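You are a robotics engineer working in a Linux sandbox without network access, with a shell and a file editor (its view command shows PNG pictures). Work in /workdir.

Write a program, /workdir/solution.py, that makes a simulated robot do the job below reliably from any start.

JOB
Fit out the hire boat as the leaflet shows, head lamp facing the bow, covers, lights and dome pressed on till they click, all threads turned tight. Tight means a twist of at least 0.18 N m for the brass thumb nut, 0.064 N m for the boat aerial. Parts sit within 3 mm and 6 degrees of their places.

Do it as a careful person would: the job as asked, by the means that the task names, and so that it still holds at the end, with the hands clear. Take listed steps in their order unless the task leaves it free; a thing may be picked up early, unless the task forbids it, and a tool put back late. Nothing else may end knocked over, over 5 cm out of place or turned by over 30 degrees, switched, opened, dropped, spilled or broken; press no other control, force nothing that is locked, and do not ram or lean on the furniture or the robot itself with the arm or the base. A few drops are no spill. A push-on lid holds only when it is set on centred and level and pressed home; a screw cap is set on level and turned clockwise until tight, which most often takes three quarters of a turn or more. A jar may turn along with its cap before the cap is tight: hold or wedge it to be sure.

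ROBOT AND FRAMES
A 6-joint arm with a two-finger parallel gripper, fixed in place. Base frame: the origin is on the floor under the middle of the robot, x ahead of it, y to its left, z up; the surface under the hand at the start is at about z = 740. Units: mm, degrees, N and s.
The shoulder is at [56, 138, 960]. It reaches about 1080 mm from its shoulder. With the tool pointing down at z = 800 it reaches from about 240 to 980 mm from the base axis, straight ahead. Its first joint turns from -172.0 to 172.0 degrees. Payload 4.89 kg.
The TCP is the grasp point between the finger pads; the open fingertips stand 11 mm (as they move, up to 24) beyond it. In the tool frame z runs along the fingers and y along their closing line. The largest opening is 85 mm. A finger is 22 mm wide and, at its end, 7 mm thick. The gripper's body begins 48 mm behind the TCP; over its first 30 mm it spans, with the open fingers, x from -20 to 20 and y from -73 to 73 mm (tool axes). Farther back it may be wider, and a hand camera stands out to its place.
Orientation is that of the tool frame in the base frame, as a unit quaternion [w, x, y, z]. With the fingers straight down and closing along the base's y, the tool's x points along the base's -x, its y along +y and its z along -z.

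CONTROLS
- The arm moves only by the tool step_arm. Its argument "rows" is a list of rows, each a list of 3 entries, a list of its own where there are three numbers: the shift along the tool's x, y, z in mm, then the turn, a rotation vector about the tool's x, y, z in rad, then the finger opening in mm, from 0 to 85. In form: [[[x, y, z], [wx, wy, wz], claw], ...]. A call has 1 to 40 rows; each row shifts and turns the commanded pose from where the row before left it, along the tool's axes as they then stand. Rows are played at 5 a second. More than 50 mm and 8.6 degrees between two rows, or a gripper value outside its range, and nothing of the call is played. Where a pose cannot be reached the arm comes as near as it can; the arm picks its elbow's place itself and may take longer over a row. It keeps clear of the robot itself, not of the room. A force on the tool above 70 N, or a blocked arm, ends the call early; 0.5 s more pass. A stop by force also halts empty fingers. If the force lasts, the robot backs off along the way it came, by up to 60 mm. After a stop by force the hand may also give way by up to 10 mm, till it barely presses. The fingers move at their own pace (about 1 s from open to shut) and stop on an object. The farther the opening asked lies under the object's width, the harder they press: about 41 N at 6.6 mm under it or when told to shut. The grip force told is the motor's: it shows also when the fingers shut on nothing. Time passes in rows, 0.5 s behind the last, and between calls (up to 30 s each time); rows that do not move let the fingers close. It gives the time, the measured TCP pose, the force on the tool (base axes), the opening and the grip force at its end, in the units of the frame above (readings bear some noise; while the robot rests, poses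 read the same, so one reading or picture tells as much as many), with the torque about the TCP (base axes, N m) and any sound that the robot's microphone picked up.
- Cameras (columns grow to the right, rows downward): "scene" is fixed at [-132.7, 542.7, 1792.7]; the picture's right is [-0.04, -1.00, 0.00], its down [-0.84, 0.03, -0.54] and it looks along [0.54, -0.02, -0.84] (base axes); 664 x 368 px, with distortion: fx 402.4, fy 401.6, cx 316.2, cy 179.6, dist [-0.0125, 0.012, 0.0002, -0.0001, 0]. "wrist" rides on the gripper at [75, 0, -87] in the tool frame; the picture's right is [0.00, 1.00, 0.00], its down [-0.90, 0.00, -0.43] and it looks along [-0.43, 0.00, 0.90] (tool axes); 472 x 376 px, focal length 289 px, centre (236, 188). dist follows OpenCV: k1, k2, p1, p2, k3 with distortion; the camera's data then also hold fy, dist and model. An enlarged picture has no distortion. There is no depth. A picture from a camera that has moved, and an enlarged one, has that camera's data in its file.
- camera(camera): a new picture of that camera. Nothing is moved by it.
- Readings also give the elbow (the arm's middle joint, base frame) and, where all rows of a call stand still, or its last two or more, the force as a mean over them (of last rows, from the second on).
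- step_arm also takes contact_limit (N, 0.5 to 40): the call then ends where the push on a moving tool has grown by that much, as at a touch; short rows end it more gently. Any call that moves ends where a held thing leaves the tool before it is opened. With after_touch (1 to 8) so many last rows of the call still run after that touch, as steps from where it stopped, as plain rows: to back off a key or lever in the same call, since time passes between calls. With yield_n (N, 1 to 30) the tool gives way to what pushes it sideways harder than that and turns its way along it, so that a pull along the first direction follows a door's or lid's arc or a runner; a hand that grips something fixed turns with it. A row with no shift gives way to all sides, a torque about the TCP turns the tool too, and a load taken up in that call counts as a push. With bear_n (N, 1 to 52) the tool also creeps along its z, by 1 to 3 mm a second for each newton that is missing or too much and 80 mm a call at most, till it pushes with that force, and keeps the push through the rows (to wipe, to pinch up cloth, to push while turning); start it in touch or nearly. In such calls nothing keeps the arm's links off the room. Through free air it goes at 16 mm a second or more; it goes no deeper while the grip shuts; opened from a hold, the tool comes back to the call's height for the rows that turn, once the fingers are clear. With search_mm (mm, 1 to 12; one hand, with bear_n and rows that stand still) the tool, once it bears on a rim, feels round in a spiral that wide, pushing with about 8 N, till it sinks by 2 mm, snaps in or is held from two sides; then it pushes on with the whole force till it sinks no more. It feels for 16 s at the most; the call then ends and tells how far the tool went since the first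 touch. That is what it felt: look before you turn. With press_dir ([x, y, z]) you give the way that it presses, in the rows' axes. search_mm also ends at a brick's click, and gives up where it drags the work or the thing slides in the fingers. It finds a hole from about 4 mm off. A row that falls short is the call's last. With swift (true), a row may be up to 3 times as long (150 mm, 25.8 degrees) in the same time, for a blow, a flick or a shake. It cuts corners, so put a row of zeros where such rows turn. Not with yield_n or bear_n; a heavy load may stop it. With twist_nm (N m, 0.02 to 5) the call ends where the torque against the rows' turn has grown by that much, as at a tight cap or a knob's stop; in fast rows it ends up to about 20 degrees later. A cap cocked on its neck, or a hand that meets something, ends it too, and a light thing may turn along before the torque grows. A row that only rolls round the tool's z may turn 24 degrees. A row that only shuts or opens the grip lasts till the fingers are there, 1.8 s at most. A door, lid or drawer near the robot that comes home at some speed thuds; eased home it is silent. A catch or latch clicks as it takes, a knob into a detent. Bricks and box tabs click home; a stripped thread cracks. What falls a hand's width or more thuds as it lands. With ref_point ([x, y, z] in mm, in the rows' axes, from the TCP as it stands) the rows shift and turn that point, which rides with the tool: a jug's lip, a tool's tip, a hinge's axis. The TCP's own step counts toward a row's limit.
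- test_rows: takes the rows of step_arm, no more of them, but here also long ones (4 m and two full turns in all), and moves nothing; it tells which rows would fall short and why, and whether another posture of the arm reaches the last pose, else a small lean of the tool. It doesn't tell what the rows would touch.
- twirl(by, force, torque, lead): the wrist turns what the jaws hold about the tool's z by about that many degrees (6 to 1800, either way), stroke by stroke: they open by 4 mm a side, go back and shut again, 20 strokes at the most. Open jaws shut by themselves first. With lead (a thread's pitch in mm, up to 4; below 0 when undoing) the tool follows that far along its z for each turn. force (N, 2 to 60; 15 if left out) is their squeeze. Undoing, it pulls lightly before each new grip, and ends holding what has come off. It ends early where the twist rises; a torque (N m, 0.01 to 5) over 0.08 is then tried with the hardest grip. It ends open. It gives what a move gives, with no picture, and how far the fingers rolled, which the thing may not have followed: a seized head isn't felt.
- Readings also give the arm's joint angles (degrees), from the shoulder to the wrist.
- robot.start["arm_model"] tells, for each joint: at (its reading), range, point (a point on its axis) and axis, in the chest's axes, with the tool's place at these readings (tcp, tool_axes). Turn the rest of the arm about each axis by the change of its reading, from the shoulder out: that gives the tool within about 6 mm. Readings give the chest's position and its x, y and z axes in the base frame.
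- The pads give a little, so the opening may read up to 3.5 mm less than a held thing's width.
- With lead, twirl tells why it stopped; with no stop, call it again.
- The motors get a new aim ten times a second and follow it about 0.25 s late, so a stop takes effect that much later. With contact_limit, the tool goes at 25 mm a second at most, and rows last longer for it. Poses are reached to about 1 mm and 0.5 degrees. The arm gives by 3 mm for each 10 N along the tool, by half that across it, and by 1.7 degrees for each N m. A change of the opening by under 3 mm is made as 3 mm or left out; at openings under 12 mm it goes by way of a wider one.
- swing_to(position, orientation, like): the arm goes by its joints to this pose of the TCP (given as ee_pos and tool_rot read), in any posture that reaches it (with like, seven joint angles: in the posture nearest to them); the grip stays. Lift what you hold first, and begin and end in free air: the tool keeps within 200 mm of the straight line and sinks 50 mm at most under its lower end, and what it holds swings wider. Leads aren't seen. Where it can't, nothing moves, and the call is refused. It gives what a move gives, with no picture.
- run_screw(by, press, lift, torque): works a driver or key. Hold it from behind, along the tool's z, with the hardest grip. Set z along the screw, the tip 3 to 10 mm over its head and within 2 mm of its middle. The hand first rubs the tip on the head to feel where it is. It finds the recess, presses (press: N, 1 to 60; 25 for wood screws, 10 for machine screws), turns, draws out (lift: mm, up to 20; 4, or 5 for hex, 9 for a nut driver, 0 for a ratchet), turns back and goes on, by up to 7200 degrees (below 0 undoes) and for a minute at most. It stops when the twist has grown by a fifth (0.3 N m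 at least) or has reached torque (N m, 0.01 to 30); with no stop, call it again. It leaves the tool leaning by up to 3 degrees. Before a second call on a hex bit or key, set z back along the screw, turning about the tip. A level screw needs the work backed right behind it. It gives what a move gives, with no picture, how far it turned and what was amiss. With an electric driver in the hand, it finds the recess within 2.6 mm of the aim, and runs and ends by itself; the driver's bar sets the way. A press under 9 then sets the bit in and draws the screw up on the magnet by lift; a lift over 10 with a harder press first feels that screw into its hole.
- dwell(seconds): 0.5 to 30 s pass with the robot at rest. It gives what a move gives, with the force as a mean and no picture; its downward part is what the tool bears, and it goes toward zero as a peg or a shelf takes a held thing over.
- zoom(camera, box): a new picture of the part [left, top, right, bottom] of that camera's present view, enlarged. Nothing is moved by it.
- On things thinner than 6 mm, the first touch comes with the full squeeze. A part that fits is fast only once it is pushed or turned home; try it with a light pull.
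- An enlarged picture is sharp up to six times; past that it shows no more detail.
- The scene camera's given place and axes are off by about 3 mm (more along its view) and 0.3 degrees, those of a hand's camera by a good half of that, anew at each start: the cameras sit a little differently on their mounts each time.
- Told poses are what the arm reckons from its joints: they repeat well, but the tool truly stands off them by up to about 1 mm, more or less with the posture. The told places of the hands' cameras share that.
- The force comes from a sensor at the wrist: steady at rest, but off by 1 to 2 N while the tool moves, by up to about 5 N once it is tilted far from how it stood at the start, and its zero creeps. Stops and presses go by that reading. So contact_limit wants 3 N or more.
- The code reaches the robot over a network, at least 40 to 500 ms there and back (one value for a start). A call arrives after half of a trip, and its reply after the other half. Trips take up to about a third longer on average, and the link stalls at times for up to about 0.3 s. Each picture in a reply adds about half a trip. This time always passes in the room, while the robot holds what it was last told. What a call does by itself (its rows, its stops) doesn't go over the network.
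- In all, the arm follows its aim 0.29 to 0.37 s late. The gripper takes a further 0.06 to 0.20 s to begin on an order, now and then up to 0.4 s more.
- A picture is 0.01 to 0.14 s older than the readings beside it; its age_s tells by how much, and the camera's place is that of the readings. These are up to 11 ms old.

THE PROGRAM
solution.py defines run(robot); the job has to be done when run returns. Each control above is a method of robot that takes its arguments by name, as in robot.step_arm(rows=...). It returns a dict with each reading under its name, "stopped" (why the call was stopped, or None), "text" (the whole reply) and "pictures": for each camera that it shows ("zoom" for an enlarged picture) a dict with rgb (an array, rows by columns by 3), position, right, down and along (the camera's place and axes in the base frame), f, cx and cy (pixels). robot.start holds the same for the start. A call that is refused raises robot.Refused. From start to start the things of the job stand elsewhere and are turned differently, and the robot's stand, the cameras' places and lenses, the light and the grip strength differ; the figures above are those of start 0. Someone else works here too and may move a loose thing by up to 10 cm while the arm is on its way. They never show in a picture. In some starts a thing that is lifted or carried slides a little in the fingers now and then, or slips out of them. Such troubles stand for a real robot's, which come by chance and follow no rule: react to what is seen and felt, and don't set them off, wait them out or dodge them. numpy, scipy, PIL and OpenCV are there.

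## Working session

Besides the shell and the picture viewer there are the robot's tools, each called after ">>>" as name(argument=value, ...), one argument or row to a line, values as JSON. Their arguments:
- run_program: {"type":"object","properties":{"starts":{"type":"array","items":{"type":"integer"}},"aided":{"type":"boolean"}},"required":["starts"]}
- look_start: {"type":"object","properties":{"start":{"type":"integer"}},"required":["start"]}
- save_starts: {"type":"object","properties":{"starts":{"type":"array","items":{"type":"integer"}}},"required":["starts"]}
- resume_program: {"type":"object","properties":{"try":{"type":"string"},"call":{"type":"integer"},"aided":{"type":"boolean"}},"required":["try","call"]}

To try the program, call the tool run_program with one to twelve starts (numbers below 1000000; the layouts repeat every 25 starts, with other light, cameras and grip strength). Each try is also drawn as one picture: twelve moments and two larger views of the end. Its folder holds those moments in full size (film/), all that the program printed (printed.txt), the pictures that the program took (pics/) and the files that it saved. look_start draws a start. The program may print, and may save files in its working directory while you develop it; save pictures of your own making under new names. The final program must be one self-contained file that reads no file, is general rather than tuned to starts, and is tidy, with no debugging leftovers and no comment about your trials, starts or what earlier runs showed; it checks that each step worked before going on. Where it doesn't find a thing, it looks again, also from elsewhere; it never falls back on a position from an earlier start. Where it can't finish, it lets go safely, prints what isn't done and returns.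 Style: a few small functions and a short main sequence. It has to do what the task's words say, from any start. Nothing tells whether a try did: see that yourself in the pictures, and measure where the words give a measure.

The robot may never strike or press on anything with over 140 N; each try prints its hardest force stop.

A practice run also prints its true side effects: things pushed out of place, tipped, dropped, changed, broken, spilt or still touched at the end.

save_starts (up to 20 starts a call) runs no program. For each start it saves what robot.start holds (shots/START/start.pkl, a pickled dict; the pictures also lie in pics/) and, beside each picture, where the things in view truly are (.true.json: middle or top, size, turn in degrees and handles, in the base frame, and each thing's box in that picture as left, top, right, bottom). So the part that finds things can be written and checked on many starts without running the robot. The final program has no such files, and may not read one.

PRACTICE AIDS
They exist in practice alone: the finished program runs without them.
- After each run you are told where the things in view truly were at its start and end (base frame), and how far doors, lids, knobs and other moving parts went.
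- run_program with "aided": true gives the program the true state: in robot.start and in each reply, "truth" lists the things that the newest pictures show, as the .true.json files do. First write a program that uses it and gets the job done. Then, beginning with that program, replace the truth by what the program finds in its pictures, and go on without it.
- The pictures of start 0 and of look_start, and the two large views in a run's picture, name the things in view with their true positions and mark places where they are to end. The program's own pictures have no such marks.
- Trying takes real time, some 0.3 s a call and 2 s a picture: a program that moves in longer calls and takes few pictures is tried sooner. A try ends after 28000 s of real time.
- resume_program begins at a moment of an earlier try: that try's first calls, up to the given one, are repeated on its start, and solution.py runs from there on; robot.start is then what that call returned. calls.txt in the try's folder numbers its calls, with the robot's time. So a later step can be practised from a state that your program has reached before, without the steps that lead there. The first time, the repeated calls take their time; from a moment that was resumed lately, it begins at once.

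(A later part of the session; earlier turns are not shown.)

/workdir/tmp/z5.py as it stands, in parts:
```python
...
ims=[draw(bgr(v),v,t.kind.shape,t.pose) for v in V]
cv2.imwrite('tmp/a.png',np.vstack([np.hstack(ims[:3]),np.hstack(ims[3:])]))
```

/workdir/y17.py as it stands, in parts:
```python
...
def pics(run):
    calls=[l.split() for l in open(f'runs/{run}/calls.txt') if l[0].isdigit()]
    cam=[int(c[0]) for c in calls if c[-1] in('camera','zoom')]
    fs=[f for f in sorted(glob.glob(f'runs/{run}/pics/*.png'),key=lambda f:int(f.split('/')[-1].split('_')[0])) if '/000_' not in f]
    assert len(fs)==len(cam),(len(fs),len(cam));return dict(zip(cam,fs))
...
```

>>> run_program(
  starts=[12,13,14,15,16,17,18,19,20,21,22,23],
  aided=false,
)

```text
start 12: the program ran to its end; ended at 2494 s after 977 calls; force stops 0; side effects: none; picture: runs/020_start12/film.png
truly, at the start (base frame, mm): hire boat hull middle [562.0, 350.0, 827.0], turned -45.0 degrees; boat power pack middle [991.0, 34.0, 763.0], turned 138.0 degrees; boat power pack middle [587.0, 96.0, 763.0], turned -31.0 degrees; radio receiver middle [922.0, 112.0, 760.0], turned -20.0 degrees; speed controller middle [767.0, -55.0, 760.0], turned 169.0 degrees; drive motor middle [237.0, 428.0, 764.0], turned -34.0 degrees; drive motor middle [209.0, 625.0, 764.0], turned -88.0 degrees; bait hopper middle [396.0, 613.0, 767.0], turned -107.0 degrees; bait hopper middle [491.0, 792.0, 767.0], turned 105.0 degrees; boat cowl middle [365.0, 281.0, 761.0], turned -54.0 degrees; boat handle middle [759.0, 381.0, 761.0], turned -42.0 degrees; motor cover middle [294.0, 513.0, 760.0], turned -2.0 degrees; motor cover middle [90.0, 603.0, 760.0], turned -102.0 degrees; brass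 thumb nut middle [749.0, 48.0, 748.0], turned -74.0 degrees; brass thumb nut middle [665.0, -18.0, 748.0], turned 7.0 degrees; red side light middle [836.0, -90.0, 751.0], turned -62.0 degrees
truly, at the end (base frame, mm): hire boat hull middle [560.0, 344.0, 827.0], turned -44.0 degrees; bait hopper middle [587.0, 416.0, 827.0], turned 136.0 degrees; bait hopper middle [491.0, 316.0, 827.0], turned -44.0 degrees; boat cowl middle [543.0, 363.0, 846.0], turned -44.0 degrees; boat handle middle [539.0, 365.0, 879.0], turned 136.0 degrees; motor cover middle [385.0, 420.0, 845.0], turned -121.0 degrees; motor cover middle [480.0, 517.0, 845.0], turned -12.0 degrees; brass thumb nut middle [600.0, 306.0, 908.0], turned -169.0 degrees; brass thumb nut middle [478.0, 425.0, 908.0], turned -24.0 degrees; red side light middle [675.0, 333.0, 840.0], turned 180.0 degrees; green side light middle [575.0, 230.0, 840.0], turned 84.0 degrees; head lamp middle [688.0, 220.0, 840.0], turned -44.0 degrees; boat aerial middle [411.0, 490.0, 903.0], turned -24.0 degrees; positioning dome middle [449.0, 453.0, 869.0], turned 108.0 degrees
drive motor: the fingers did not close on it
hopper: it slipped out of the fingers
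red light: something isn't where it was seen
red light: it lies otherwise than planned for
red light: it slipped out of the fingers

start 13: the program ran to its end; ended at 2280 s after 994 calls; force stops 0; side effects: none; picture: runs/020_start13/film.png
truly, at the start (base frame, mm): hire boat hull middle [663.0, 383.0, 827.0], turned -45.0 degrees; boat power pack middle [919.0, 229.0, 763.0], turned 74.0 degrees; boat power pack middle [1042.0, 133.0, 763.0], turned 39.0 degrees; radio receiver middle [1063.0, 0.0, 760.0], turned -164.0 degrees; speed controller middle [1020.0, 219.0, 760.0], turned 24.0 degrees; drive motor middle [252.0, 482.0, 764.0], turned -103.0 degrees; drive motor middle [275.0, 727.0, 764.0], turned 121.0 degrees; bait hopper middle [498.0, 632.0, 767.0], turned 57.0 degrees; bait hopper middle [408.0, 712.0, 767.0], turned 68.0 degrees; boat cowl middle [441.0, 376.0, 761.0], turned 131.0 degrees; boat handle middle [636.0, 142.0, 761.0], turned -35.0 degrees; motor cover middle [422.0, 533.0, 760.0], turned -64.0 degrees; motor cover middle [223.0, 566.0, 760.0], turned -66.0 degrees; brass thumb nut middle [832.0, 85.0, 748.0], turned -104.0 degrees; brass thumb nut middle [882.0, 134.0, 748.0], turned -128.0 degrees; red side light middle [846.0, 406.0, 751.0], turned 175.0 degrees
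truly, at the end (base frame, mm): hire boat hull middle [660.0, 381.0, 827.0], turned -46.0 degrees; bait hopper middle [688.0, 451.0, 827.0], turned -45.0 degrees; bait hopper middle [589.0, 355.0, 827.0], turned 135.0 degrees; boat cowl middle [642.0, 399.0, 846.0], turned -46.0 degrees; boat handle middle [640.0, 403.0, 879.0], turned -45.0 degrees; motor cover middle [486.0, 461.0, 845.0], turned 175.0 degrees; motor cover middle [583.0, 556.0, 845.0], turned 9.0 degrees; brass thumb nut middle [579.0, 463.0, 908.0], turned -48.0 degrees; brass thumb nut middle [698.0, 342.0, 908.0], turned 110.0 degrees; red side light middle [774.0, 368.0, 840.0], turned 68.0 degrees; green side light middle [671.0, 267.0, 840.0], turned 180.0 degrees; head lamp middle [784.0, 254.0, 840.0], turned -44.0 degrees; boat aerial middle [514.0, 530.0, 903.0], turned -151.0 degrees; positioning dome middle [551.0, 492.0, 869.0], turned -126.0 degrees
power pack: it lies otherwise than planned for
handle: it slipped out of the fingers
head lamp: something isn't where it was seen

start 14: the program ran to its end; ended at 1793 s after 809 calls; force stops 0; side effects: none; picture: runs/020_start14/film.png
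truly, at the start (base frame, mm): hire boat hull middle [595.0, 50.0, 827.0], turned -90.0 degrees; boat power pack middle [762.0, 41.0, 763.0], turned 133.0 degrees; boat power pack middle [707.0, -226.0, 763.0], turned 4.0 degrees; radio receiver middle [513.0, -421.0, 760.0], turned -71.0 degrees; speed controller middle [739.0, -504.0, 760.0], turned -4.0 degrees; drive motor middle [501.0, 515.0, 764.0], turned 114.0 degrees; drive motor middle [794.0, 192.0, 764.0], turned -158.0 degrees; bait hopper middle [677.0, 349.0, 767.0], turned 2.0 degrees; bait hopper middle [707.0, 462.0, 767.0], turned -173.0 degrees; boat cowl middle [440.0, 97.0, 761.0], turned -88.0 degrees; boat handle middle [432.0, -206.0, 761.0], turned 109.0 degrees; motor cover middle [485.0, 326.0, 760.0], turned -99.0 degrees; motor cover middle [415.0, 480.0, 760.0], turned -11.0 degrees; brass thumb nut middle [610.0, -386.0, 748.0], turned -13.0 degrees; brass thumb nut middle [423.0, -365.0, 748.0], turned 31.0 degrees; red side light middle [735.0, -116.0, 751.0], turned -60.0 degrees
truly, at the end (base frame, mm): hire boat hull middle [594.0, 50.0, 827.0], turned -89.0 degrees; bait hopper middle [663.0, 81.0, 827.0], turned -90.0 degrees; bait hopper middle [524.0, 79.0, 827.0], turned 90.0 degrees; boat cowl middle [594.0, 75.0, 846.0], turned -89.0 degrees; boat handle middle [593.0, 81.0, 879.0], turned -89.0 degrees; motor cover middle [660.0, 229.0, 845.0], turned -24.0 degrees; motor cover middle [524.0, 227.0, 845.0], turned -145.0 degrees; brass thumb nut middle [593.0, 165.0, 908.0], turned -59.0 degrees; brass thumb nut middle [595.0, -5.0, 908.0], turned -57.0 degrees; red side light middle [667.0, -39.0, 840.0], turned -90.0 degrees; green side light middle [523.0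, -41.0, 840.0], turned 120.0 degrees; head lamp middle [596.0, -128.0, 840.0], turned -89.0 degrees; boat aerial middle [592.0, 258.0, 903.0], turned -155.0 degrees; positioning dome middle [593.0, 205.0, 869.0], turned -59.0 degrees
head lamp: something isn't where it was seen

start 15: the program ran to its end; ended at 1832 s after 889 calls; force stops 0; side effects: none; picture: runs/020_start15/film.png
truly, at the start (base frame, mm): hire boat hull middle [600.0, 417.0, 827.0], turned -40.0 degrees; boat power pack middle [895.0, 34.0, 763.0], turned -8.0 degrees; boat power pack middle [757.0, 160.0, 763.0], turned 31.0 degrees; radio receiver middle [885.0, 268.0, 760.0], turned 118.0 degrees; speed controller middle [827.0, -1.0, 760.0], turned 176.0 degrees; drive motor middle [393.0, 629.0, 764.0], turned 70.0 degrees; drive motor middle [270.0, 704.0, 764.0], turned -80.0 degrees; bait hopper middle [573.0, 700.0, 767.0], turned 139.0 degrees; bait hopper middle [422.0, 760.0, 767.0], turned -159.0 degrees; boat cowl middle [363.0, 383.0, 761.0], turned -53.0 degrees; boat handle middle [572.0, 108.0, 761.0], turned -45.0 degrees; motor cover middle [312.0, 568.0, 760.0], turned 133.0 degrees; motor cover middle [42.0, 635.0, 760.0], turned 60.0 degrees; brass thumb nut middle [978.0, 196.0, 748.0], turned 36.0 degrees; brass thumb nut middle [569.0, 188.0, 748.0], turned 91.0 degrees; red side light middle [1028.0, 155.0, 751.0], turned 162.0 degrees
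truly, at the end (base frame, mm): hire boat hull middle [599.0, 416.0, 827.0], turned -40.0 degrees; bait hopper middle [532.0, 383.0, 827.0], turned -40.0 degrees; bait hopper middle [620.0, 489.0, 827.0], turned 140.0 degrees; boat cowl middle [579.0, 433.0, 846.0], turned -40.0 degrees; boat handle middle [575.0, 435.0, 879.0], turned -39.0 degrees; motor cover middle [505.0, 583.0, 845.0], turned -147.0 degrees; motor cover middle [419.0, 478.0, 845.0], turned -85.0 degrees; brass thumb nut middle [510.0, 490.0, 908.0], turned 177.0 degrees; brass thumb nut middle [641.0, 381.0, 908.0], turned -20.0 degrees; red side light middle [714.0, 414.0, 839.0], turned 5.0 degrees; green side light middle [622.0, 304.0, 839.0], turned -93.0 degrees; head lamp middle [736.0, 303.0, 840.0], turned -39.0 degrees; boat aerial middle [439.0, 549.0, 903.0], turned -52.0 degrees; positioning dome middle [479.0, 517.0, 869.0], turned 164.0 degrees
speed controller: it lies otherwise than planned for
dome: the fingers did not close on it

start 16: the program ran to its end; ended at 1884 s after 928 calls; force stops 0; side effects: none; picture: runs/020_start16/film.png
truly, at the start (base frame, mm): hire boat hull middle [668.0, 315.0, 827.0], turned -45.0 degrees; boat power pack middle [859.0, 81.0, 763.0], turned -30.0 degrees; boat power pack middle [951.0, 19.0, 763.0], turned 1.0 degrees; radio receiver middle [846.0, -85.0, 760.0], turned -55.0 degrees; speed controller middle [1025.0, 208.0, 760.0], turned 3.0 degrees; drive motor middle [293.0, 576.0, 764.0], turned -69.0 degrees; drive motor middle [301.0, 497.0, 764.0], turned -110.0 degrees; bait hopper middle [581.0, 652.0, 767.0], turned -33.0 degrees; bait hopper middle [368.0, 674.0, 767.0], turned -26.0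 degrees; boat cowl middle [434.0, 280.0, 761.0], turned -49.0 degrees; boat handle middle [604.0, 57.0, 761.0], turned 142.0 degrees; motor cover middle [476.0, 611.0, 760.0], turned 21.0 degrees; motor cover middle [205.0, 509.0, 760.0], turned -73.0 degrees; brass thumb nut middle [794.0, 4.0, 748.0], turned 17.0 degrees; brass thumb nut middle [683.0, 99.0, 748.0], turned 69.0 degrees; red side light middle [1077.0, 142.0, 751.0], turned 11.0 degrees
truly, at the end (base frame, mm): hire boat hull middle [667.0, 320.0, 827.0], turned -44.0 degrees; bait hopper middle [693.0, 392.0, 827.0], turned -44.0 degrees; bait hopper middle [597.0, 291.0, 827.0], turned 137.0 degrees; boat cowl middle [649.0, 337.0, 846.0], turned -43.0 degrees; boat handle middle [645.0, 340.0, 879.0], turned -44.0 degrees; motor cover middle [585.0, 492.0, 845.0], turned 68.0 degrees; motor cover middle [491.0, 393.0, 845.0], turned -86.0 degrees; brass thumb nut middle [707.0, 282.0, 908.0], turned -163.0 degrees; brass thumb nut middle [583.0, 399.0, 908.0], turned 131.0 degrees; red side light middle [782.0, 310.0, 840.0], turned -3.0 degrees; green side light middle [682.0, 206.0, 839.0], turned 165.0 degrees; head lamp middle [796.0, 197.0, 840.0], turned -44.0 degrees; boat aerial middle [516.0, 463.0, 903.0], turned -83.0 degrees; positioning dome middle [555.0, 427.0, 869.0], turned 164.0 degrees
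thumb nut: it slipped out of the fingers
hopper: it slipped out of the fingers

start 17: the program ran to its end; ended at 1635 s after 812 calls; force stops 0; side effects: none; picture: runs/020_start17/film.png
truly, at the start (base frame, mm): hire boat hull middle [442.0, 440.0, 827.0], turned -43.0 degrees; boat power pack middle [763.0, 290.0, 763.0], turned -64.0 degrees; boat power pack middle [844.0, 64.0, 763.0], turned 14.0 degrees; radio receiver middle [558.0, 58.0, 760.0], turned 140.0 degrees; speed controller middle [886.0, 136.0, 760.0], turned -71.0 degrees; drive motor middle [615.0, 567.0, 764.0], turned 88.0 degrees; drive motor middle [47.0, 605.0, 764.0], turned -71.0 degrees; bait hopper middle [460.0, 778.0, 767.0], turned 50.0 degrees; bait hopper middle [171.0, 853.0, 767.0], turned -49.0 degrees; boat cowl middle [221.0, 402.0, 761.0], turned 142.0 degrees; boat handle middle [455.0, 189.0, 761.0], turned -54.0 degrees; motor cover middle [109.0, 808.0, 760.0], turned 151.0 degrees; motor cover middle [41.0, 692.0, 760.0], turned -164.0 degrees; brass thumb nut middle [707.0, 179.0, 748.0], turned -145.0 degrees; brass thumb nut middle [567.0, 189.0, 748.0], turned -132.0 degrees; green side light middle [762.0, 12.0, 751.0], turned -31.0 degrees
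truly, at the end (base frame, mm): hire boat hull middle [441.0, 440.0, 827.0], turned -42.0 degrees; bait hopper middle [465.0, 512.0, 827.0], turned 138.0 degrees; bait hopper middle [373.0, 409.0, 827.0], turned 138.0 degrees; boat cowl middle [422.0, 457.0, 846.0], turned -41.0 degrees; boat handle middle [420.0, 460.0, 879.0], turned -42.0 degrees; motor cover middle [353.0, 609.0, 845.0], turned -146.0 degrees; motor cover middle [263.0, 508.0, 845.0], turned 79.0 degrees; brass thumb nut middle [355.0, 517.0, 908.0], turned 174.0 degrees; brass thumb nut middle [482.0, 404.0, 908.0], turned 130.0 degrees; red side light middle [556.0, 434.0, 839.0], turned -73.0 degrees; green side light middle [460.0, 327.0, 840.0], turned 168.0 degrees; head lamp middle [574.0, 322.0, 840.0], turned -42.0 degrees; boat aerial middle [286.0, 579.0, 903.0], turned -158.0 degrees; positioning dome middle [325.0, 543.0, 869.0], turned 105.0 degrees
green light: something isn't where it was seen

start 18: the program ran to its end; ended at 1812 s after 862 calls; force stops 0; side effects: none; picture: runs/020_start18/film.png
truly, at the start (base frame, mm): hire boat hull middle [532.0, 376.0, 827.0], turned -46.0 degrees; boat power pack middle [923.0, 164.0, 763.0], turned -38.0 degrees; boat power pack middle [779.0, 32.0, 763.0], turned -140.0 degrees; radio receiver middle [778.0, 246.0, 760.0], turned 35.0 degrees; speed controller middle [895.0, 242.0, 760.0], turned -51.0 degrees; drive motor middle [153.0, 741.0, 764.0], turned -47.0 degrees; drive motor middle [449.0, 756.0, 764.0], turned -122.0 degrees; bait hopper middle [322.0, 576.0, 767.0], turned 23.0 degrees; bait hopper middle [287.0, 812.0, 767.0], turned -61.0 degrees; boat cowl middle [309.0, 348.0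, 761.0], turned -44.0 degrees; boat handle middle [474.0, 135.0, 761.0], turned 144.0 degrees; motor cover middle [102.0, 631.0, 760.0], turned 16.0 degrees; motor cover middle [124.0, 510.0, 760.0], turned 138.0 degrees; brass thumb nut middle [765.0, 138.0, 748.0], turned 91.0 degrees; brass thumb nut middle [625.0, 51.0, 748.0], turned -3.0 degrees; red side light middle [768.0, 396.0, 751.0], turned -2.0 degrees
truly, at the end (base frame, mm): hire boat hull middle [529.0, 371.0, 827.0], turned -45.0 degrees; bait hopper middle [459.0, 344.0, 827.0], turned 136.0 degrees; bait hopper middle [557.0, 441.0, 827.0], turned 135.0 degrees; boat cowl middle [512.0, 389.0, 846.0], turned -45.0 degrees; boat handle middle [508.0, 392.0, 879.0], turned -45.0 degrees; motor cover middle [451.0, 545.0, 845.0], turned 76.0 degrees; motor cover middle [355.0, 449.0, 845.0], turned 16.0 degrees; brass thumb nut middle [448.0, 452.0, 908.0], turned 28.0 degrees; brass thumb nut middle [568.0, 332.0, 908.0], turned -105.0 degrees; red side light middle [644.0, 359.0, 840.0], turned -116.0 degrees; green side light middle [542.0, 257.0, 840.0], turned 150.0 degrees; head lamp middle [655.0, 246.0, 840.0], turned -45.0 degrees; boat aerial middle [382.0, 518.0, 903.0], turned -22.0 degrees; positioning dome middle [420.0, 480.0, 869.0], turned -164.0 degrees
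handle: the fingers met something

start 19: the program ran to its end; ended at 1604 s after 814 calls; force stops 0; side effects: none; picture: runs/020_start19/film.png
truly, at the start (base frame, mm): hire boat hull middle [655.0, -24.0, 827.0], turned 89.0 degrees; boat power pack middle [681.0, -405.0, 763.0], turned 65.0 degrees; boat power pack middle [579.0, -308.0, 763.0], turned 144.0 degrees; radio receiver middle [424.0, -461.0, 760.0], turned 119.0 degrees; speed controller middle [632.0, -617.0, 760.0], turned 81.0 degrees; drive motor middle [488.0, 517.0, 764.0], turned 179.0 degrees; drive motor middle [538.0, 410.0, 764.0], turned 126.0 degrees; bait hopper middle [663.0, 268.0, 767.0], turned -26.0 degrees; bait hopper middle [701.0, 446.0, 767.0], turned 99.0 degrees; boat cowl middle [456.0, 58.0, 761.0], turned -80.0 degrees; boat handle middle [441.0, -276.0, 761.0], turned -88.0 degrees; motor cover middle [446.0, 367.0, 760.0], turned 156.0 degrees; motor cover middle [395.0, 475.0, 760.0], turned 139.0 degrees; brass thumb nut middle [765.0, -597.0, 748.0], turned 86.0 degrees; brass thumb nut middle [448.0, -141.0, 748.0], turned -157.0 degrees; red side light middle [387.0, -135.0, 751.0], turned -120.0 degrees
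truly, at the end (base frame, mm): hire boat hull middle [656.0, -24.0, 827.0], turned 89.0 degrees; bait hopper middle [725.0, -56.0, 827.0], turned -91.0 degrees; bait hopper middle [586.0, -52.0, 827.0], turned 88.0 degrees; boat cowl middle [656.0, -48.0, 846.0], turned 89.0 degrees; boat handle middle [654.0, -54.0, 879.0], turned 88.0 degrees; motor cover middle [720.0, -203.0, 845.0], turned 5.0 degrees; motor cover middle [584.0, -200.0, 845.0], turned -178.0 degrees; brass thumb nut middle [653.0, -139.0, 908.0], turned 3.0 degrees; brass thumb nut middle [657.0, 31.0, 908.0], turned -50.0 degrees; red side light middle [586.0, 68.0, 840.0], turned 73.0 degrees; green side light middle [730.0, 64.0, 840.0], turned -76.0 degrees; head lamp middle [659.0, 154.0, 840.0], turned 88.0 degrees; boat aerial middle [651.0, -232.0, 903.0], turned -16.0 degrees; positioning dome middle [653.0, -178.0, 869.0], turned 1.0 degrees; leaflet middle [909.0, -379.0, 873.0], turned -87.0 degrees
red light: something isn't where it was seen

start 20: the program ran to its end; ended at 2508 s after 1049 calls; force stops 0; side effects: none; picture: runs/020_start20/film.png
truly, at the start (base frame, mm): hire boat hull middle [649.0, 314.0, 827.0], turned -42.0 degrees; boat power pack middle [844.0, 65.0, 763.0], turned -134.0 degrees; boat power pack middle [1044.0, 16.0, 763.0], turned -58.0 degrees; radio receiver middle [936.0, 64.0, 760.0], turned 136.0 degrees; speed controller middle [781.0, -77.0, 760.0], turned 4.0 degrees; drive motor middle [341.0, 499.0, 764.0], turned -42.0 degrees; drive motor middle [259.0, 409.0, 764.0], turned -168.0 degrees; bait hopper middle [501.0, 560.0, 767.0], turned 45.0 degrees; bait hopper middle [573.0, 756.0, 767.0], turned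 -179.0 degrees; boat cowl middle [452.0, 260.0, 761.0], turned -40.0 degrees; boat handle middle [670.0, 88.0, 761.0], turned -46.0 degrees; motor cover middle [435.0, 633.0, 760.0], turned -158.0 degrees; motor cover middle [232.0, 486.0, 760.0], turned -18.0 degrees; brass thumb nut middle [885.0, -43.0, 748.0], turned -33.0 degrees; brass thumb nut middle [684.0, -4.0, 748.0], turned -32.0 degrees; red side light middle [1039.0, -78.0, 751.0], turned 33.0 degrees
truly, at the end (base frame, mm): hire boat hull middle [677.0, 358.0, 827.0], turned -38.0 degrees; bait hopper middle [696.0, 431.0, 827.0], turned -39.0 degrees; bait hopper middle [612.0, 323.0, 827.0], turned 142.0 degrees; boat cowl middle [658.0, 373.0, 846.0], turned -38.0 degrees; boat handle middle [654.0, 377.0, 879.0], turned 141.0 degrees; motor cover middle [495.0, 415.0, 845.0], turned 104.0 degrees; motor cover middle [579.0, 522.0, 845.0], turned 33.0 degrees; brass thumb nut middle [587.0, 429.0, 908.0], turned -2.0 degrees; brass thumb nut middle [721.0, 324.0, 908.0], turned -127.0 degrees; red side light middle [793.0, 359.0, 840.0], turned -19.0 degrees; green side light middle [704.0, 246.0, 840.0], turned -93.0 degrees; head lamp middle [817.0, 248.0, 840.0], turned -38.0 degrees; boat aerial middle [514.0, 487.0, 903.0], turned -145.0 degrees; positioning dome middle [556.0, 454.0, 869.0], turned -46.0 degrees
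power pack: it slipped out of the fingers
drive motor: it slipped out of the fingers
cowl: it can't be made out in the fingers
cowl: it can't be made out in the fingers
hopper: it slipped out of the fingers

start 21: the program ran to its end; ended at 2135 s after 900 calls; force stops 0; side effects: none; picture: runs/020_start21/film.png
truly, at the start (base frame, mm): hire boat hull middle [670.0, 368.0, 827.0], turned -45.0 degrees; boat power pack middle [1063.0, 200.0, 763.0], turned -20.0 degrees; boat power pack middle [919.0, 230.0, 763.0], turned 40.0 degrees; radio receiver middle [942.0, 113.0, 760.0], turned 25.0 degrees; speed controller middle [859.0, 443.0, 760.0], turned 65.0 degrees; drive motor middle [265.0, 546.0, 764.0], turned 60.0 degrees; drive motor middle [335.0, 741.0, 764.0], turned -54.0 degrees; bait hopper middle [541.0, 681.0, 767.0], turned -4.0 degrees; bait hopper middle [480.0, 816.0, 767.0], turned -168.0 degrees; boat cowl middle [448.0, 340.0, 761.0], turned -45.0 degrees; boat handle middle [664.0, 142.0, 761.0], turned -43.0 degrees; motor cover middle [385.0, 530.0, 760.0], turned -47.0 degrees; motor cover middle [240.0, 626.0, 760.0], turned -47.0 degrees; brass thumb nut middle [872.0, 165.0, 748.0], turned 22.0 degrees; brass thumb nut middle [677.0, 56.0, 748.0], turned 14.0 degrees; red side light middle [888.0, 356.0, 751.0], turned -143.0 degrees
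truly, at the end (base frame, mm): hire boat hull middle [667.0, 368.0, 827.0], turned -45.0 degrees; bait hopper middle [598.0, 341.0, 827.0], turned 135.0 degrees; bait hopper middle [695.0, 438.0, 827.0], turned -46.0 degrees; boat cowl middle [650.0, 385.0, 846.0], turned -45.0 degrees; boat handle middle [646.0, 390.0, 879.0], turned 135.0 degrees; motor cover middle [494.0, 446.0, 845.0], turned -32.0 degrees; motor cover middle [590.0, 542.0, 845.0], turned -3.0 degrees; brass thumb nut middle [586.0, 450.0, 908.0], turned 86.0 degrees; brass thumb nut middle [706.0, 329.0, 908.0], turned -104.0 degrees; red side light middle [782.0, 355.0, 839.0], turned 37.0 degrees; green side light middle [680.0, 254.0, 840.0], turned -167.0 degrees; head lamp middle [793.0, 242.0, 840.0], turned -45.0 degrees; boat aerial middle [521.0, 516.0, 903.0], turned -36.0 degrees; positioning dome middle [558.0, 477.0, 869.0], turned -47.0 degrees
drive motor: it slipped out of the fingers
hopper: it slipped out of the fingers

start 22: the program ran to its end; ended at 2424 s after 961 calls; force stops 0; side effects: none; picture: runs/020_start22/film.png
truly, at the start (base frame, mm): hire boat hull middle [646.0, 332.0, 827.0], turned -41.0 degrees; boat power pack middle [968.0, 96.0, 763.0], turned 132.0 degrees; boat power pack middle [995.0, 178.0, 763.0], turned 141.0 degrees; speed controller middle [792.0, 16.0, 760.0], turned -105.0 degrees; drive motor middle [216.0, 595.0, 764.0], turned -5.0 degrees; drive motor middle [400.0, 647.0, 764.0], turned -132.0 degrees; bait hopper middle [422.0, 545.0, 767.0], turned 54.0 degrees; bait hopper middle [634.0, 662.0, 767.0], turned -39.0 degrees; boat cowl middle [406.0, 334.0, 761.0], turned -44.0 degrees; boat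 handle middle [629.0, 137.0, 761.0], turned -45.0 degrees; motor cover middle [348.0, 727.0, 760.0], turned -164.0 degrees; motor cover middle [287.0, 555.0, 760.0], turned 52.0 degrees; brass thumb nut middle [627.0, 45.0, 748.0], turned 92.0 degrees; brass thumb nut middle [995.0, -67.0, 748.0], turned 105.0 degrees; red side light middle [538.0, 144.0, 751.0], turned 7.0 degrees; green side light middle [881.0, 337.0, 751.0], turned 113.0 degrees
truly, at the end (base frame, mm): hire boat hull middle [637.0, 329.0, 827.0], turned -42.0 degrees; bait hopper middle [570.0, 298.0, 827.0], turned 138.0 degrees; bait hopper middle [661.0, 401.0, 827.0], turned 139.0 degrees; boat cowl middle [619.0, 346.0, 846.0], turned -41.0 degrees; boat handle middle [615.0, 350.0, 879.0], turned 139.0 degrees; motor cover middle [549.0, 498.0, 845.0], turned -115.0 degrees; motor cover middle [459.0, 397.0, 845.0], turned 40.0 degrees; brass thumb nut middle [678.0, 293.0, 908.0], turned -158.0 degrees; brass thumb nut middle [551.0, 406.0, 908.0], turned -50.0 degrees; green side light middle [657.0, 216.0, 839.0], turned -117.0 degrees; head lamp middle [770.0, 211.0, 840.0], turned -42.0 degrees; boat aerial middle [482.0, 467.0, 903.0], turned -13.0 degrees; positioning dome middle [521.0, 431.0, 869.0], turned 37.0 degrees
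power pack: the fingers did not close on it

start 23: the program ran to its end; ended at 58 s after 21 calls; force stops 0; side effects: none; picture: runs/020_start23/film.png
truly, at the start (base frame, mm): hire boat hull middle [741.0, 520.0, 827.0], turned 51.0 degrees; boat power pack middle [1118.0, 19.0, 763.0], turned 13.0 degrees; boat power pack middle [824.0, 155.0, 763.0], turned 29.0 degrees; radio receiver middle [977.0, 27.0, 760.0], turned -28.0 degrees; speed controller middle [808.0, -69.0, 760.0], turned 138.0 degrees; drive motor middle [385.0, 522.0, 764.0], turned -107.0 degrees; drive motor middle [171.0, 585.0, 764.0], turned -171.0 degrees; bait hopper middle [569.0, 708.0, 767.0], turned -20.0 degrees; bait hopper middle [286.0, 527.0, 767.0], turned 34.0 degrees; boat cowl middle [515.0, 292.0, 761.0], turned 121.0 degrees; boat handle middle [824.0, 12.0, 761.0], turned -37.0 degrees; motor cover middle [249.0, 621.0, 760.0], turned -27.0 degrees; motor cover middle [331.0, 676.0, 760.0], turned -11.0 degrees; brass thumb nut middle [954.0, 211.0, 748.0], turned -76.0 degrees; brass thumb nut middle [1044.0, 71.0, 748.0], turned 167.0 degrees; red side light middle [848.0, 355.0, 751.0], turned -167.0 degrees
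truly, at the end (base frame, mm): hire boat hull middle [741.0, 520.0, 827.0], turned 51.0 degrees; boat power pack middle [824.0, 155.0, 763.0], turned 29.0 degrees; radio receiver middle [977.0, 27.0, 760.0], turned -28.0 degrees; speed controller middle [808.0, -69.0, 760.0], turned 138.0 degrees; drive motor middle [385.0, 522.0, 764.0], turned -107.0 degrees; drive motor middle [171.0, 585.0, 764.0], turned -171.0 degrees; bait hopper middle [569.0, 708.0, 767.0], turned -20.0 degrees; bait hopper middle [286.0, 527.0, 767.0], turned 34.0 degrees; boat cowl middle [515.0, 292.0, 761.0], turned 121.0 degrees; boat handle middle [824.0, 12.0, 761.0], turned -37.0 degrees; motor cover middle [249.0, 621.0, 760.0], turned -27.0 degrees; motor cover middle [331.0, 676.0, 760.0], turned -11.0 degrees; head lamp middle [948.0, -124.0, 755.0], turned -3.0 degrees; boat aerial middle [376.0, 451.0, 818.0], turned -56.0 degrees
Stopped: the hull or the leaflet can't be seen. Not done: power pack, power pack, speed controller, radio receiver, drive motor, drive motor, motor cover, motor cover, cowl, handle, thumb nut, thumb nut, aerial, hopper, hopper, head lamp, green light, red light, dome.
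```

View /workdir/runs/020_start23/film.png

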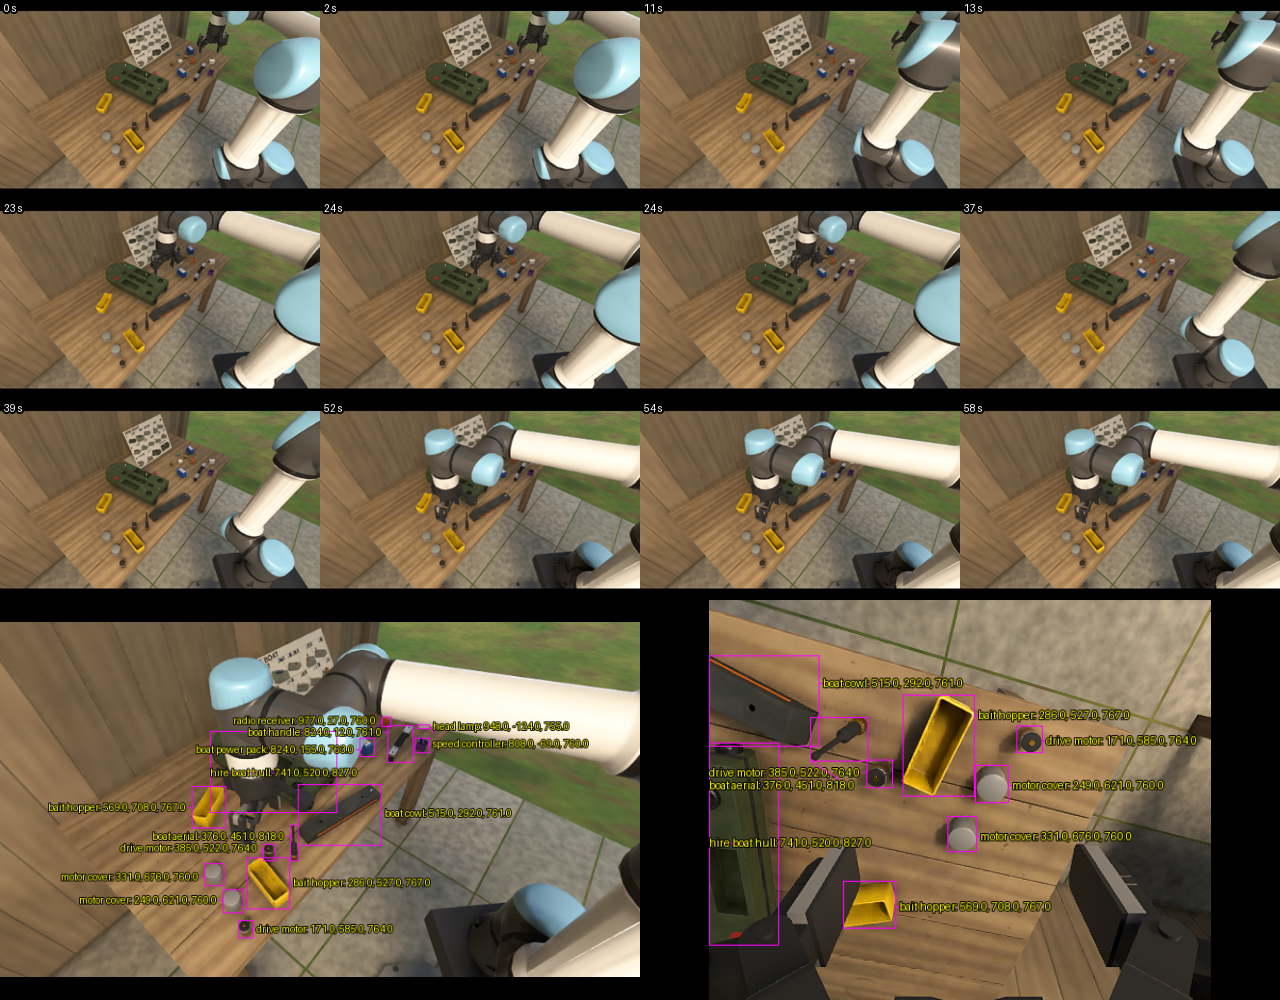

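View /workdir/runs/020_start20/film.png

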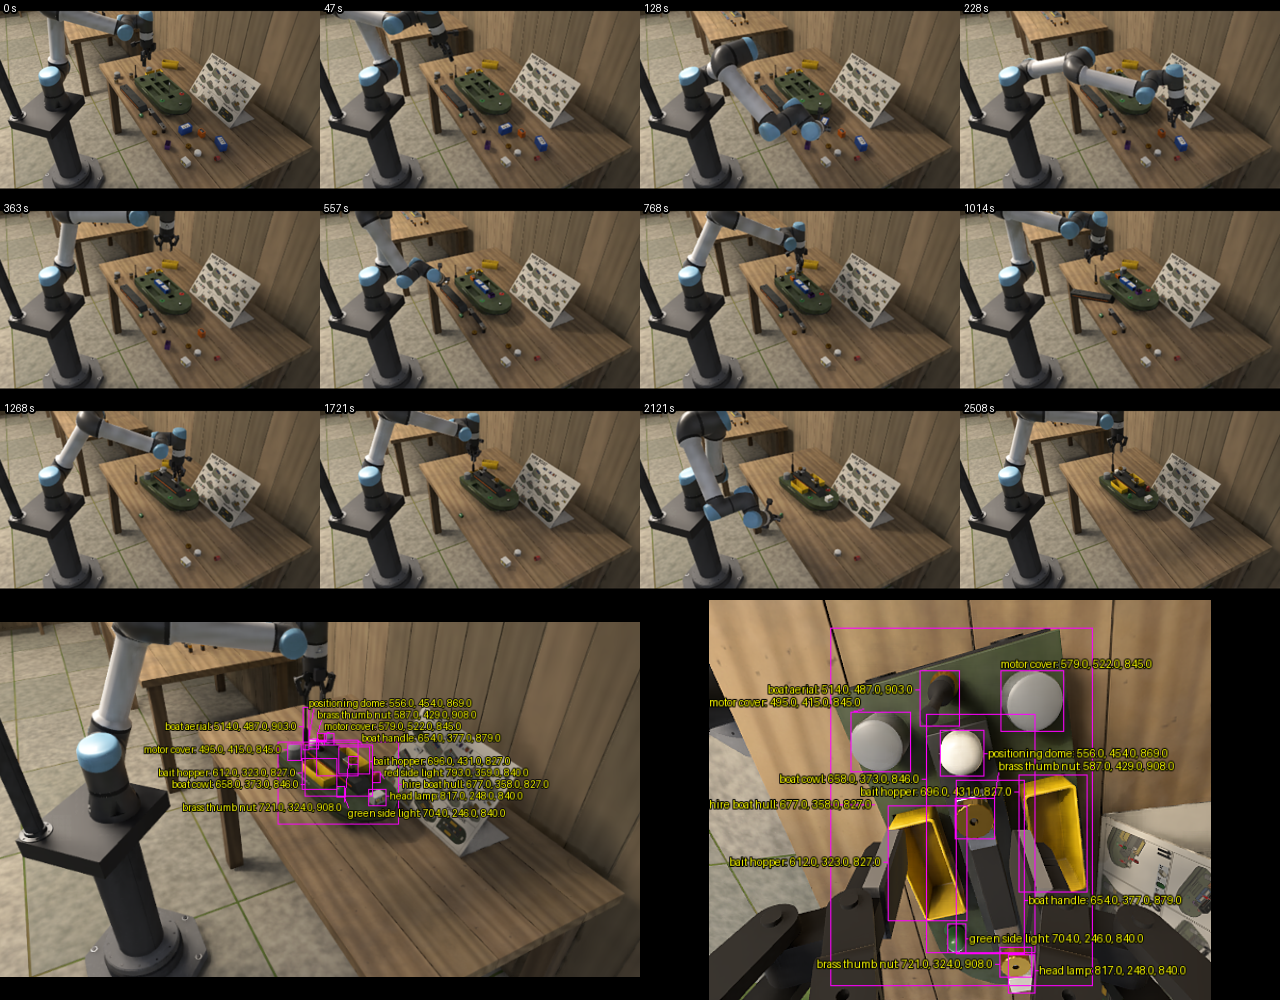

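```bash
cd /workdir; cat y16.py; cat p1.py
```

```text
from lib import *
import lib,multiprocessing as mp
S={}
for d in sorted(glob.glob('runs/*_start*/pics/000_scene.png'))+glob.glob('shots/*/pics/000_scene.png'):
    s=int(re.search(r'(?:start|shots/)(\d+)',d)[1]);S.setdefault(s,d)
def job(s):
    views=[View(loadpic(S[s].replace('scene','wrist')),np.eye(4),85),View(loadpic(S[s]))]
    lib.overviews=lambda a:[views];w=World()
    try: find_boat(None,w)
    except Trouble: return s,'NONE'
    D=inv(w.area)@w.card;return s,'%d:(%.0f,%.0f,%.0f)'%(s,*D[:2,3],heading(D[:,0]))
R=mp.Pool(2).map(job,sorted(S))
for k in range(12): print(' '.join(o for s,o in R if s%25==k))
from lib import *
class A: joints=np.zeros(6)
for s in map(int,sys.argv[1:]):
    w=world_of(s);out=[]
    for st in STEPS:
        for n in range(5):
            t0=time.time()
            try: t,g,rot=plan(A,w,st)
            except Trouble as e:
                out.append(f'{st.kind.name} NONE {time.time()-t0:.0f}s');t=next((t for t in w.loose() if t.kind is st.kind),None);break
            if g is None: e=dragging(w,t);out.append(f'{t.kind.name} drag {e and e[1]}');t.pose=shift(*e[1])@t.pose;continue
            c,o=opening_for(w,t,g)
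            if rot is not None or lean(g.tool)>1 or c>3 or time.time()-t0>3: out.append(f'{t.kind.name[-6:]}{"" if rot is None else " H" if rot is t.pose else " U"} t{lean(g.tool):.0f} sk{norm(between(g.tool,g.entry)[3:]):.0f} o{o-g.width:.0f}/{c:.0f} {time.time()-t0:.0f}s')
            if rot is None: break
            T=placing(w,t,inv(g.tool),g.width,parking(w,t,t.pose[:3,3],rot),30)[1];out[-1]+=f' d{norm(T[:2,3]-t.pose[:2,3]):.0f}';t.pose=T
        if t: t.pose=None;t.seat=shift(*st.seat)
    print(s,'|'.join(out),flush=True)
```

```bash
cd /workdir; cat > y19.py <<'E'
# y19.py run t0 t1 : montage of the program's pictures between two robot times
from y17 import *
run=sys.argv[1];t0,t1=map(float,sys.argv[2:4]);P=pics(run)
calls={int(l.split()[0]):l.split() for l in open(f'runs/{run}/calls.txt') if l[0].isdigit()}
ims=[]
for n,f in P.items():
    if t0<=float(calls[n][1])<=t1:
        im=cv2.resize(cv2.imread(f),(283,226));cv2.putText(im,f'{n} {calls[n][1]}s',(3,14),0,.5,(0,255,255),1);ims.append(im)
ims=ims[:30];print(len(ims));ims+=[ims[0]*0]*(-len(ims)%5)
cv2.imwrite('tmp/a.png',np.vstack([np.hstack(ims[k:k+5]) for k in range(0,len(ims),5)]))
E
python3 y19.py 020_start20 880 1110
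```

```text
23
```

View /workdir/tmp/a.png

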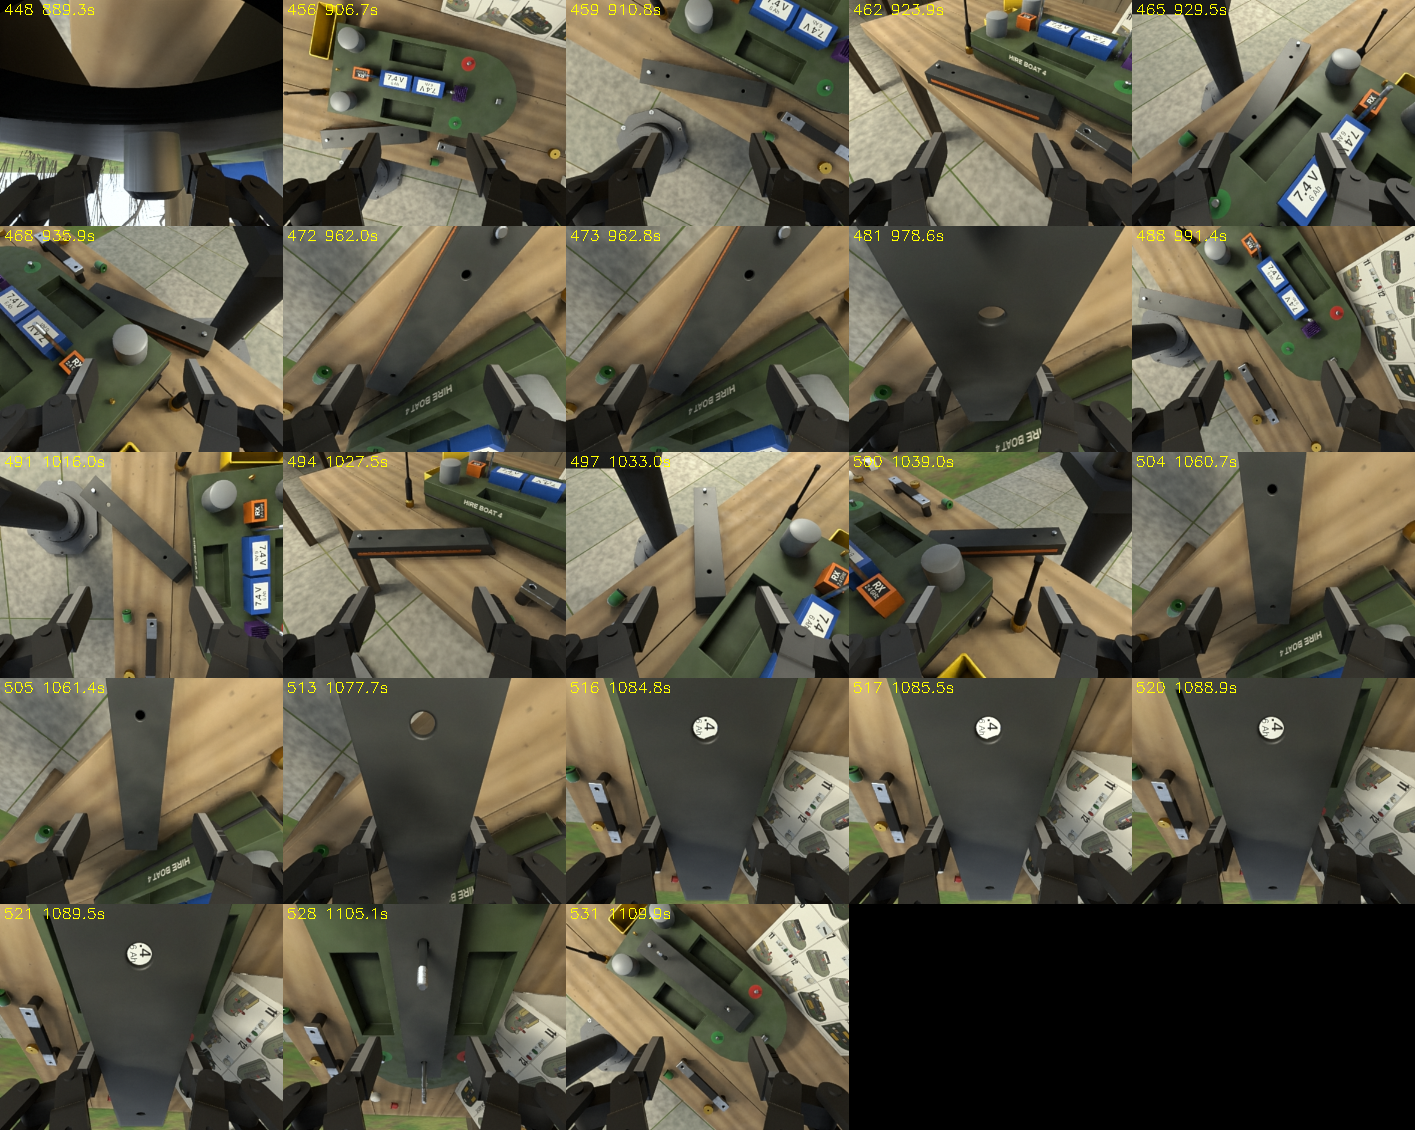

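```bash
cd /workdir; python3 y19.py 020_start20 770 907
```

```text
19
```

View /workdir/tmp/a.png

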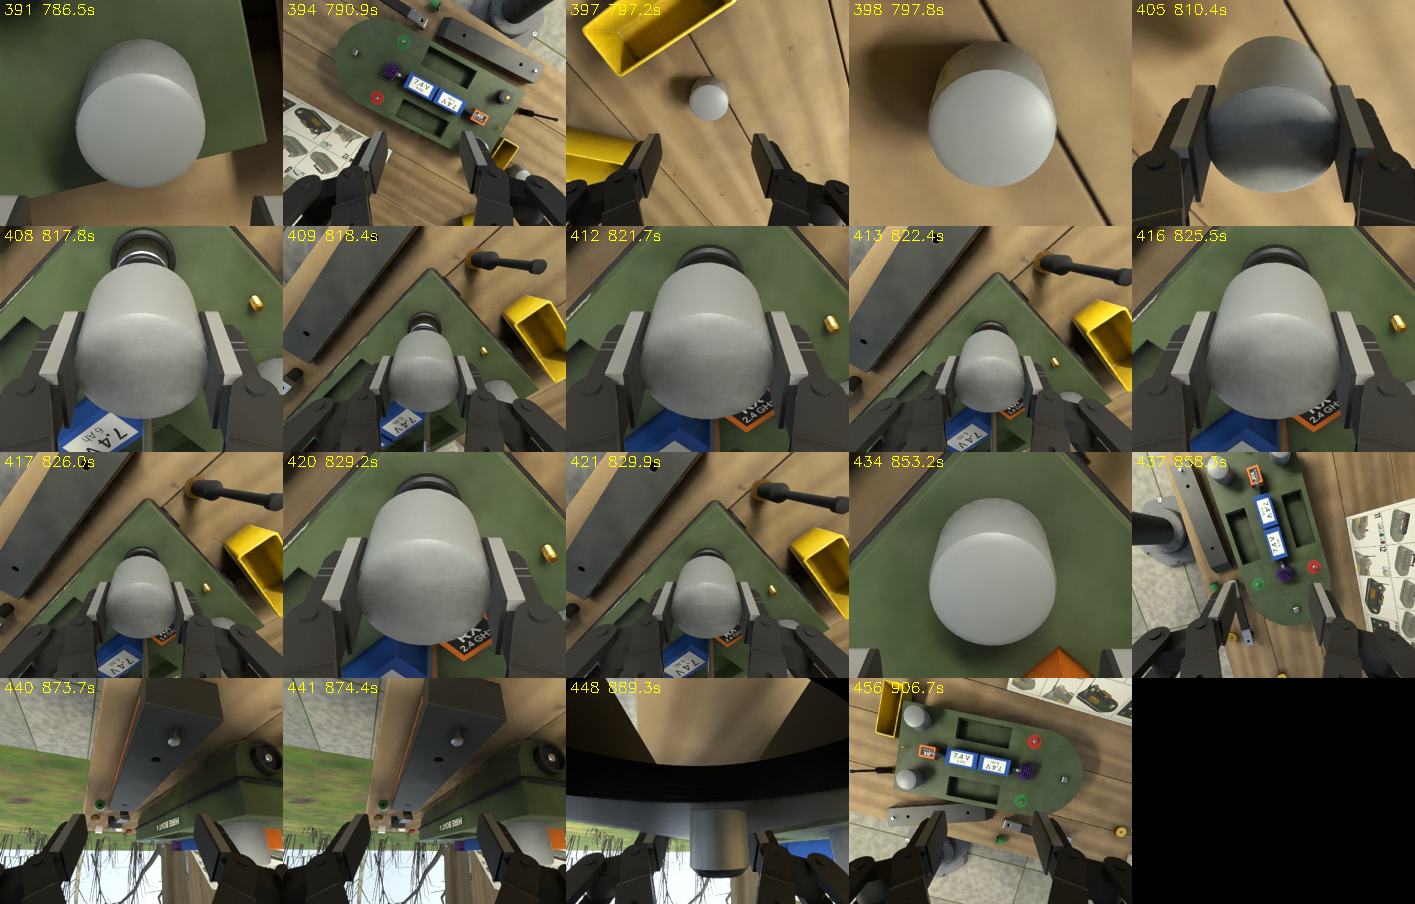

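>>> save_starts(
  starts=[12,13,14,15,16,17,18,19,20,21,22,23],
)

```text
shots/12: start.pkl, pics/000_scene.true.json, pics/000_wrist.true.json
shots/13: start.pkl, pics/000_scene.true.json, pics/000_wrist.true.json
shots/14: start.pkl, pics/000_scene.true.json, pics/000_wrist.true.json
shots/15: start.pkl, pics/000_scene.true.json, pics/000_wrist.true.json
shots/16: start.pkl, pics/000_scene.true.json, pics/000_wrist.true.json
shots/17: start.pkl, pics/000_scene.true.json, pics/000_wrist.true.json
shots/18: start.pkl, pics/000_scene.true.json, pics/000_wrist.true.json
shots/19: start.pkl, pics/000_scene.true.json, pics/000_wrist.true.json
shots/20: start.pkl, pics/000_scene.true.json, pics/000_wrist.true.json
shots/21: start.pkl, pics/000_scene.true.json, pics/000_wrist.true.json
shots/22: start.pkl, pics/000_scene.true.json, pics/000_wrist.true.json
shots/23: start.pkl, pics/000_scene.true.json, pics/000_wrist.true.json
```

>>> look_start(
  start=23,
)

```text
clock: 0.0
ee_pos: [589.7, 100.3, 1104.9]
tool_rot: [0.0, 0.0, 1.0, 0.0]
contact_force: [0.0, 0.0, 0.0]
torque: [0.0, 0.0, 0.0]
gripper_width: 85.2
gripper_force: 0.0
joint angles: [-3.7, 4.3, 0.0, 91.1, 95.4, 90.0, -3.7]
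elbow: [92.1, 4.9, 1384.1]
chest position: [-0.0, 0.2, 960.0]
chest axes: [[1.0, 0.0002, 0.0], [-0.0002, 1.0, 0.0], [0.0, 0.0, 1.0]]
pictures: runs/022_start23/pics/000_scene.png, runs/022_start23/pics/000_wrist.png
```

>>> look_start(
  start=19,
)

```text
clock: 0.0
ee_pos: [559.5, 33.9, 1020.3]
tool_rot: [0.0, -0.001, 1.0, 0.0]
contact_force: [0.0, 0.0, 0.0]
torque: [0.0, 0.0, 0.0]
gripper_width: 85.1
gripper_force: 0.1
joint angles: [-11.7, 1.4, 0.0, 106.9, 108.2, 90.0, -11.7]
elbow: [71.1, 5.0, 1385.1]
chest position: [0.0, -0.0, 960.1]
chest axes: [[1.0, 0.0, 0.0], [0.0, 1.0, 0.0], [0.0, 0.0, 1.0]]
pictures: runs/023_start19/pics/000_scene.png, runs/023_start19/pics/000_wrist.png
```

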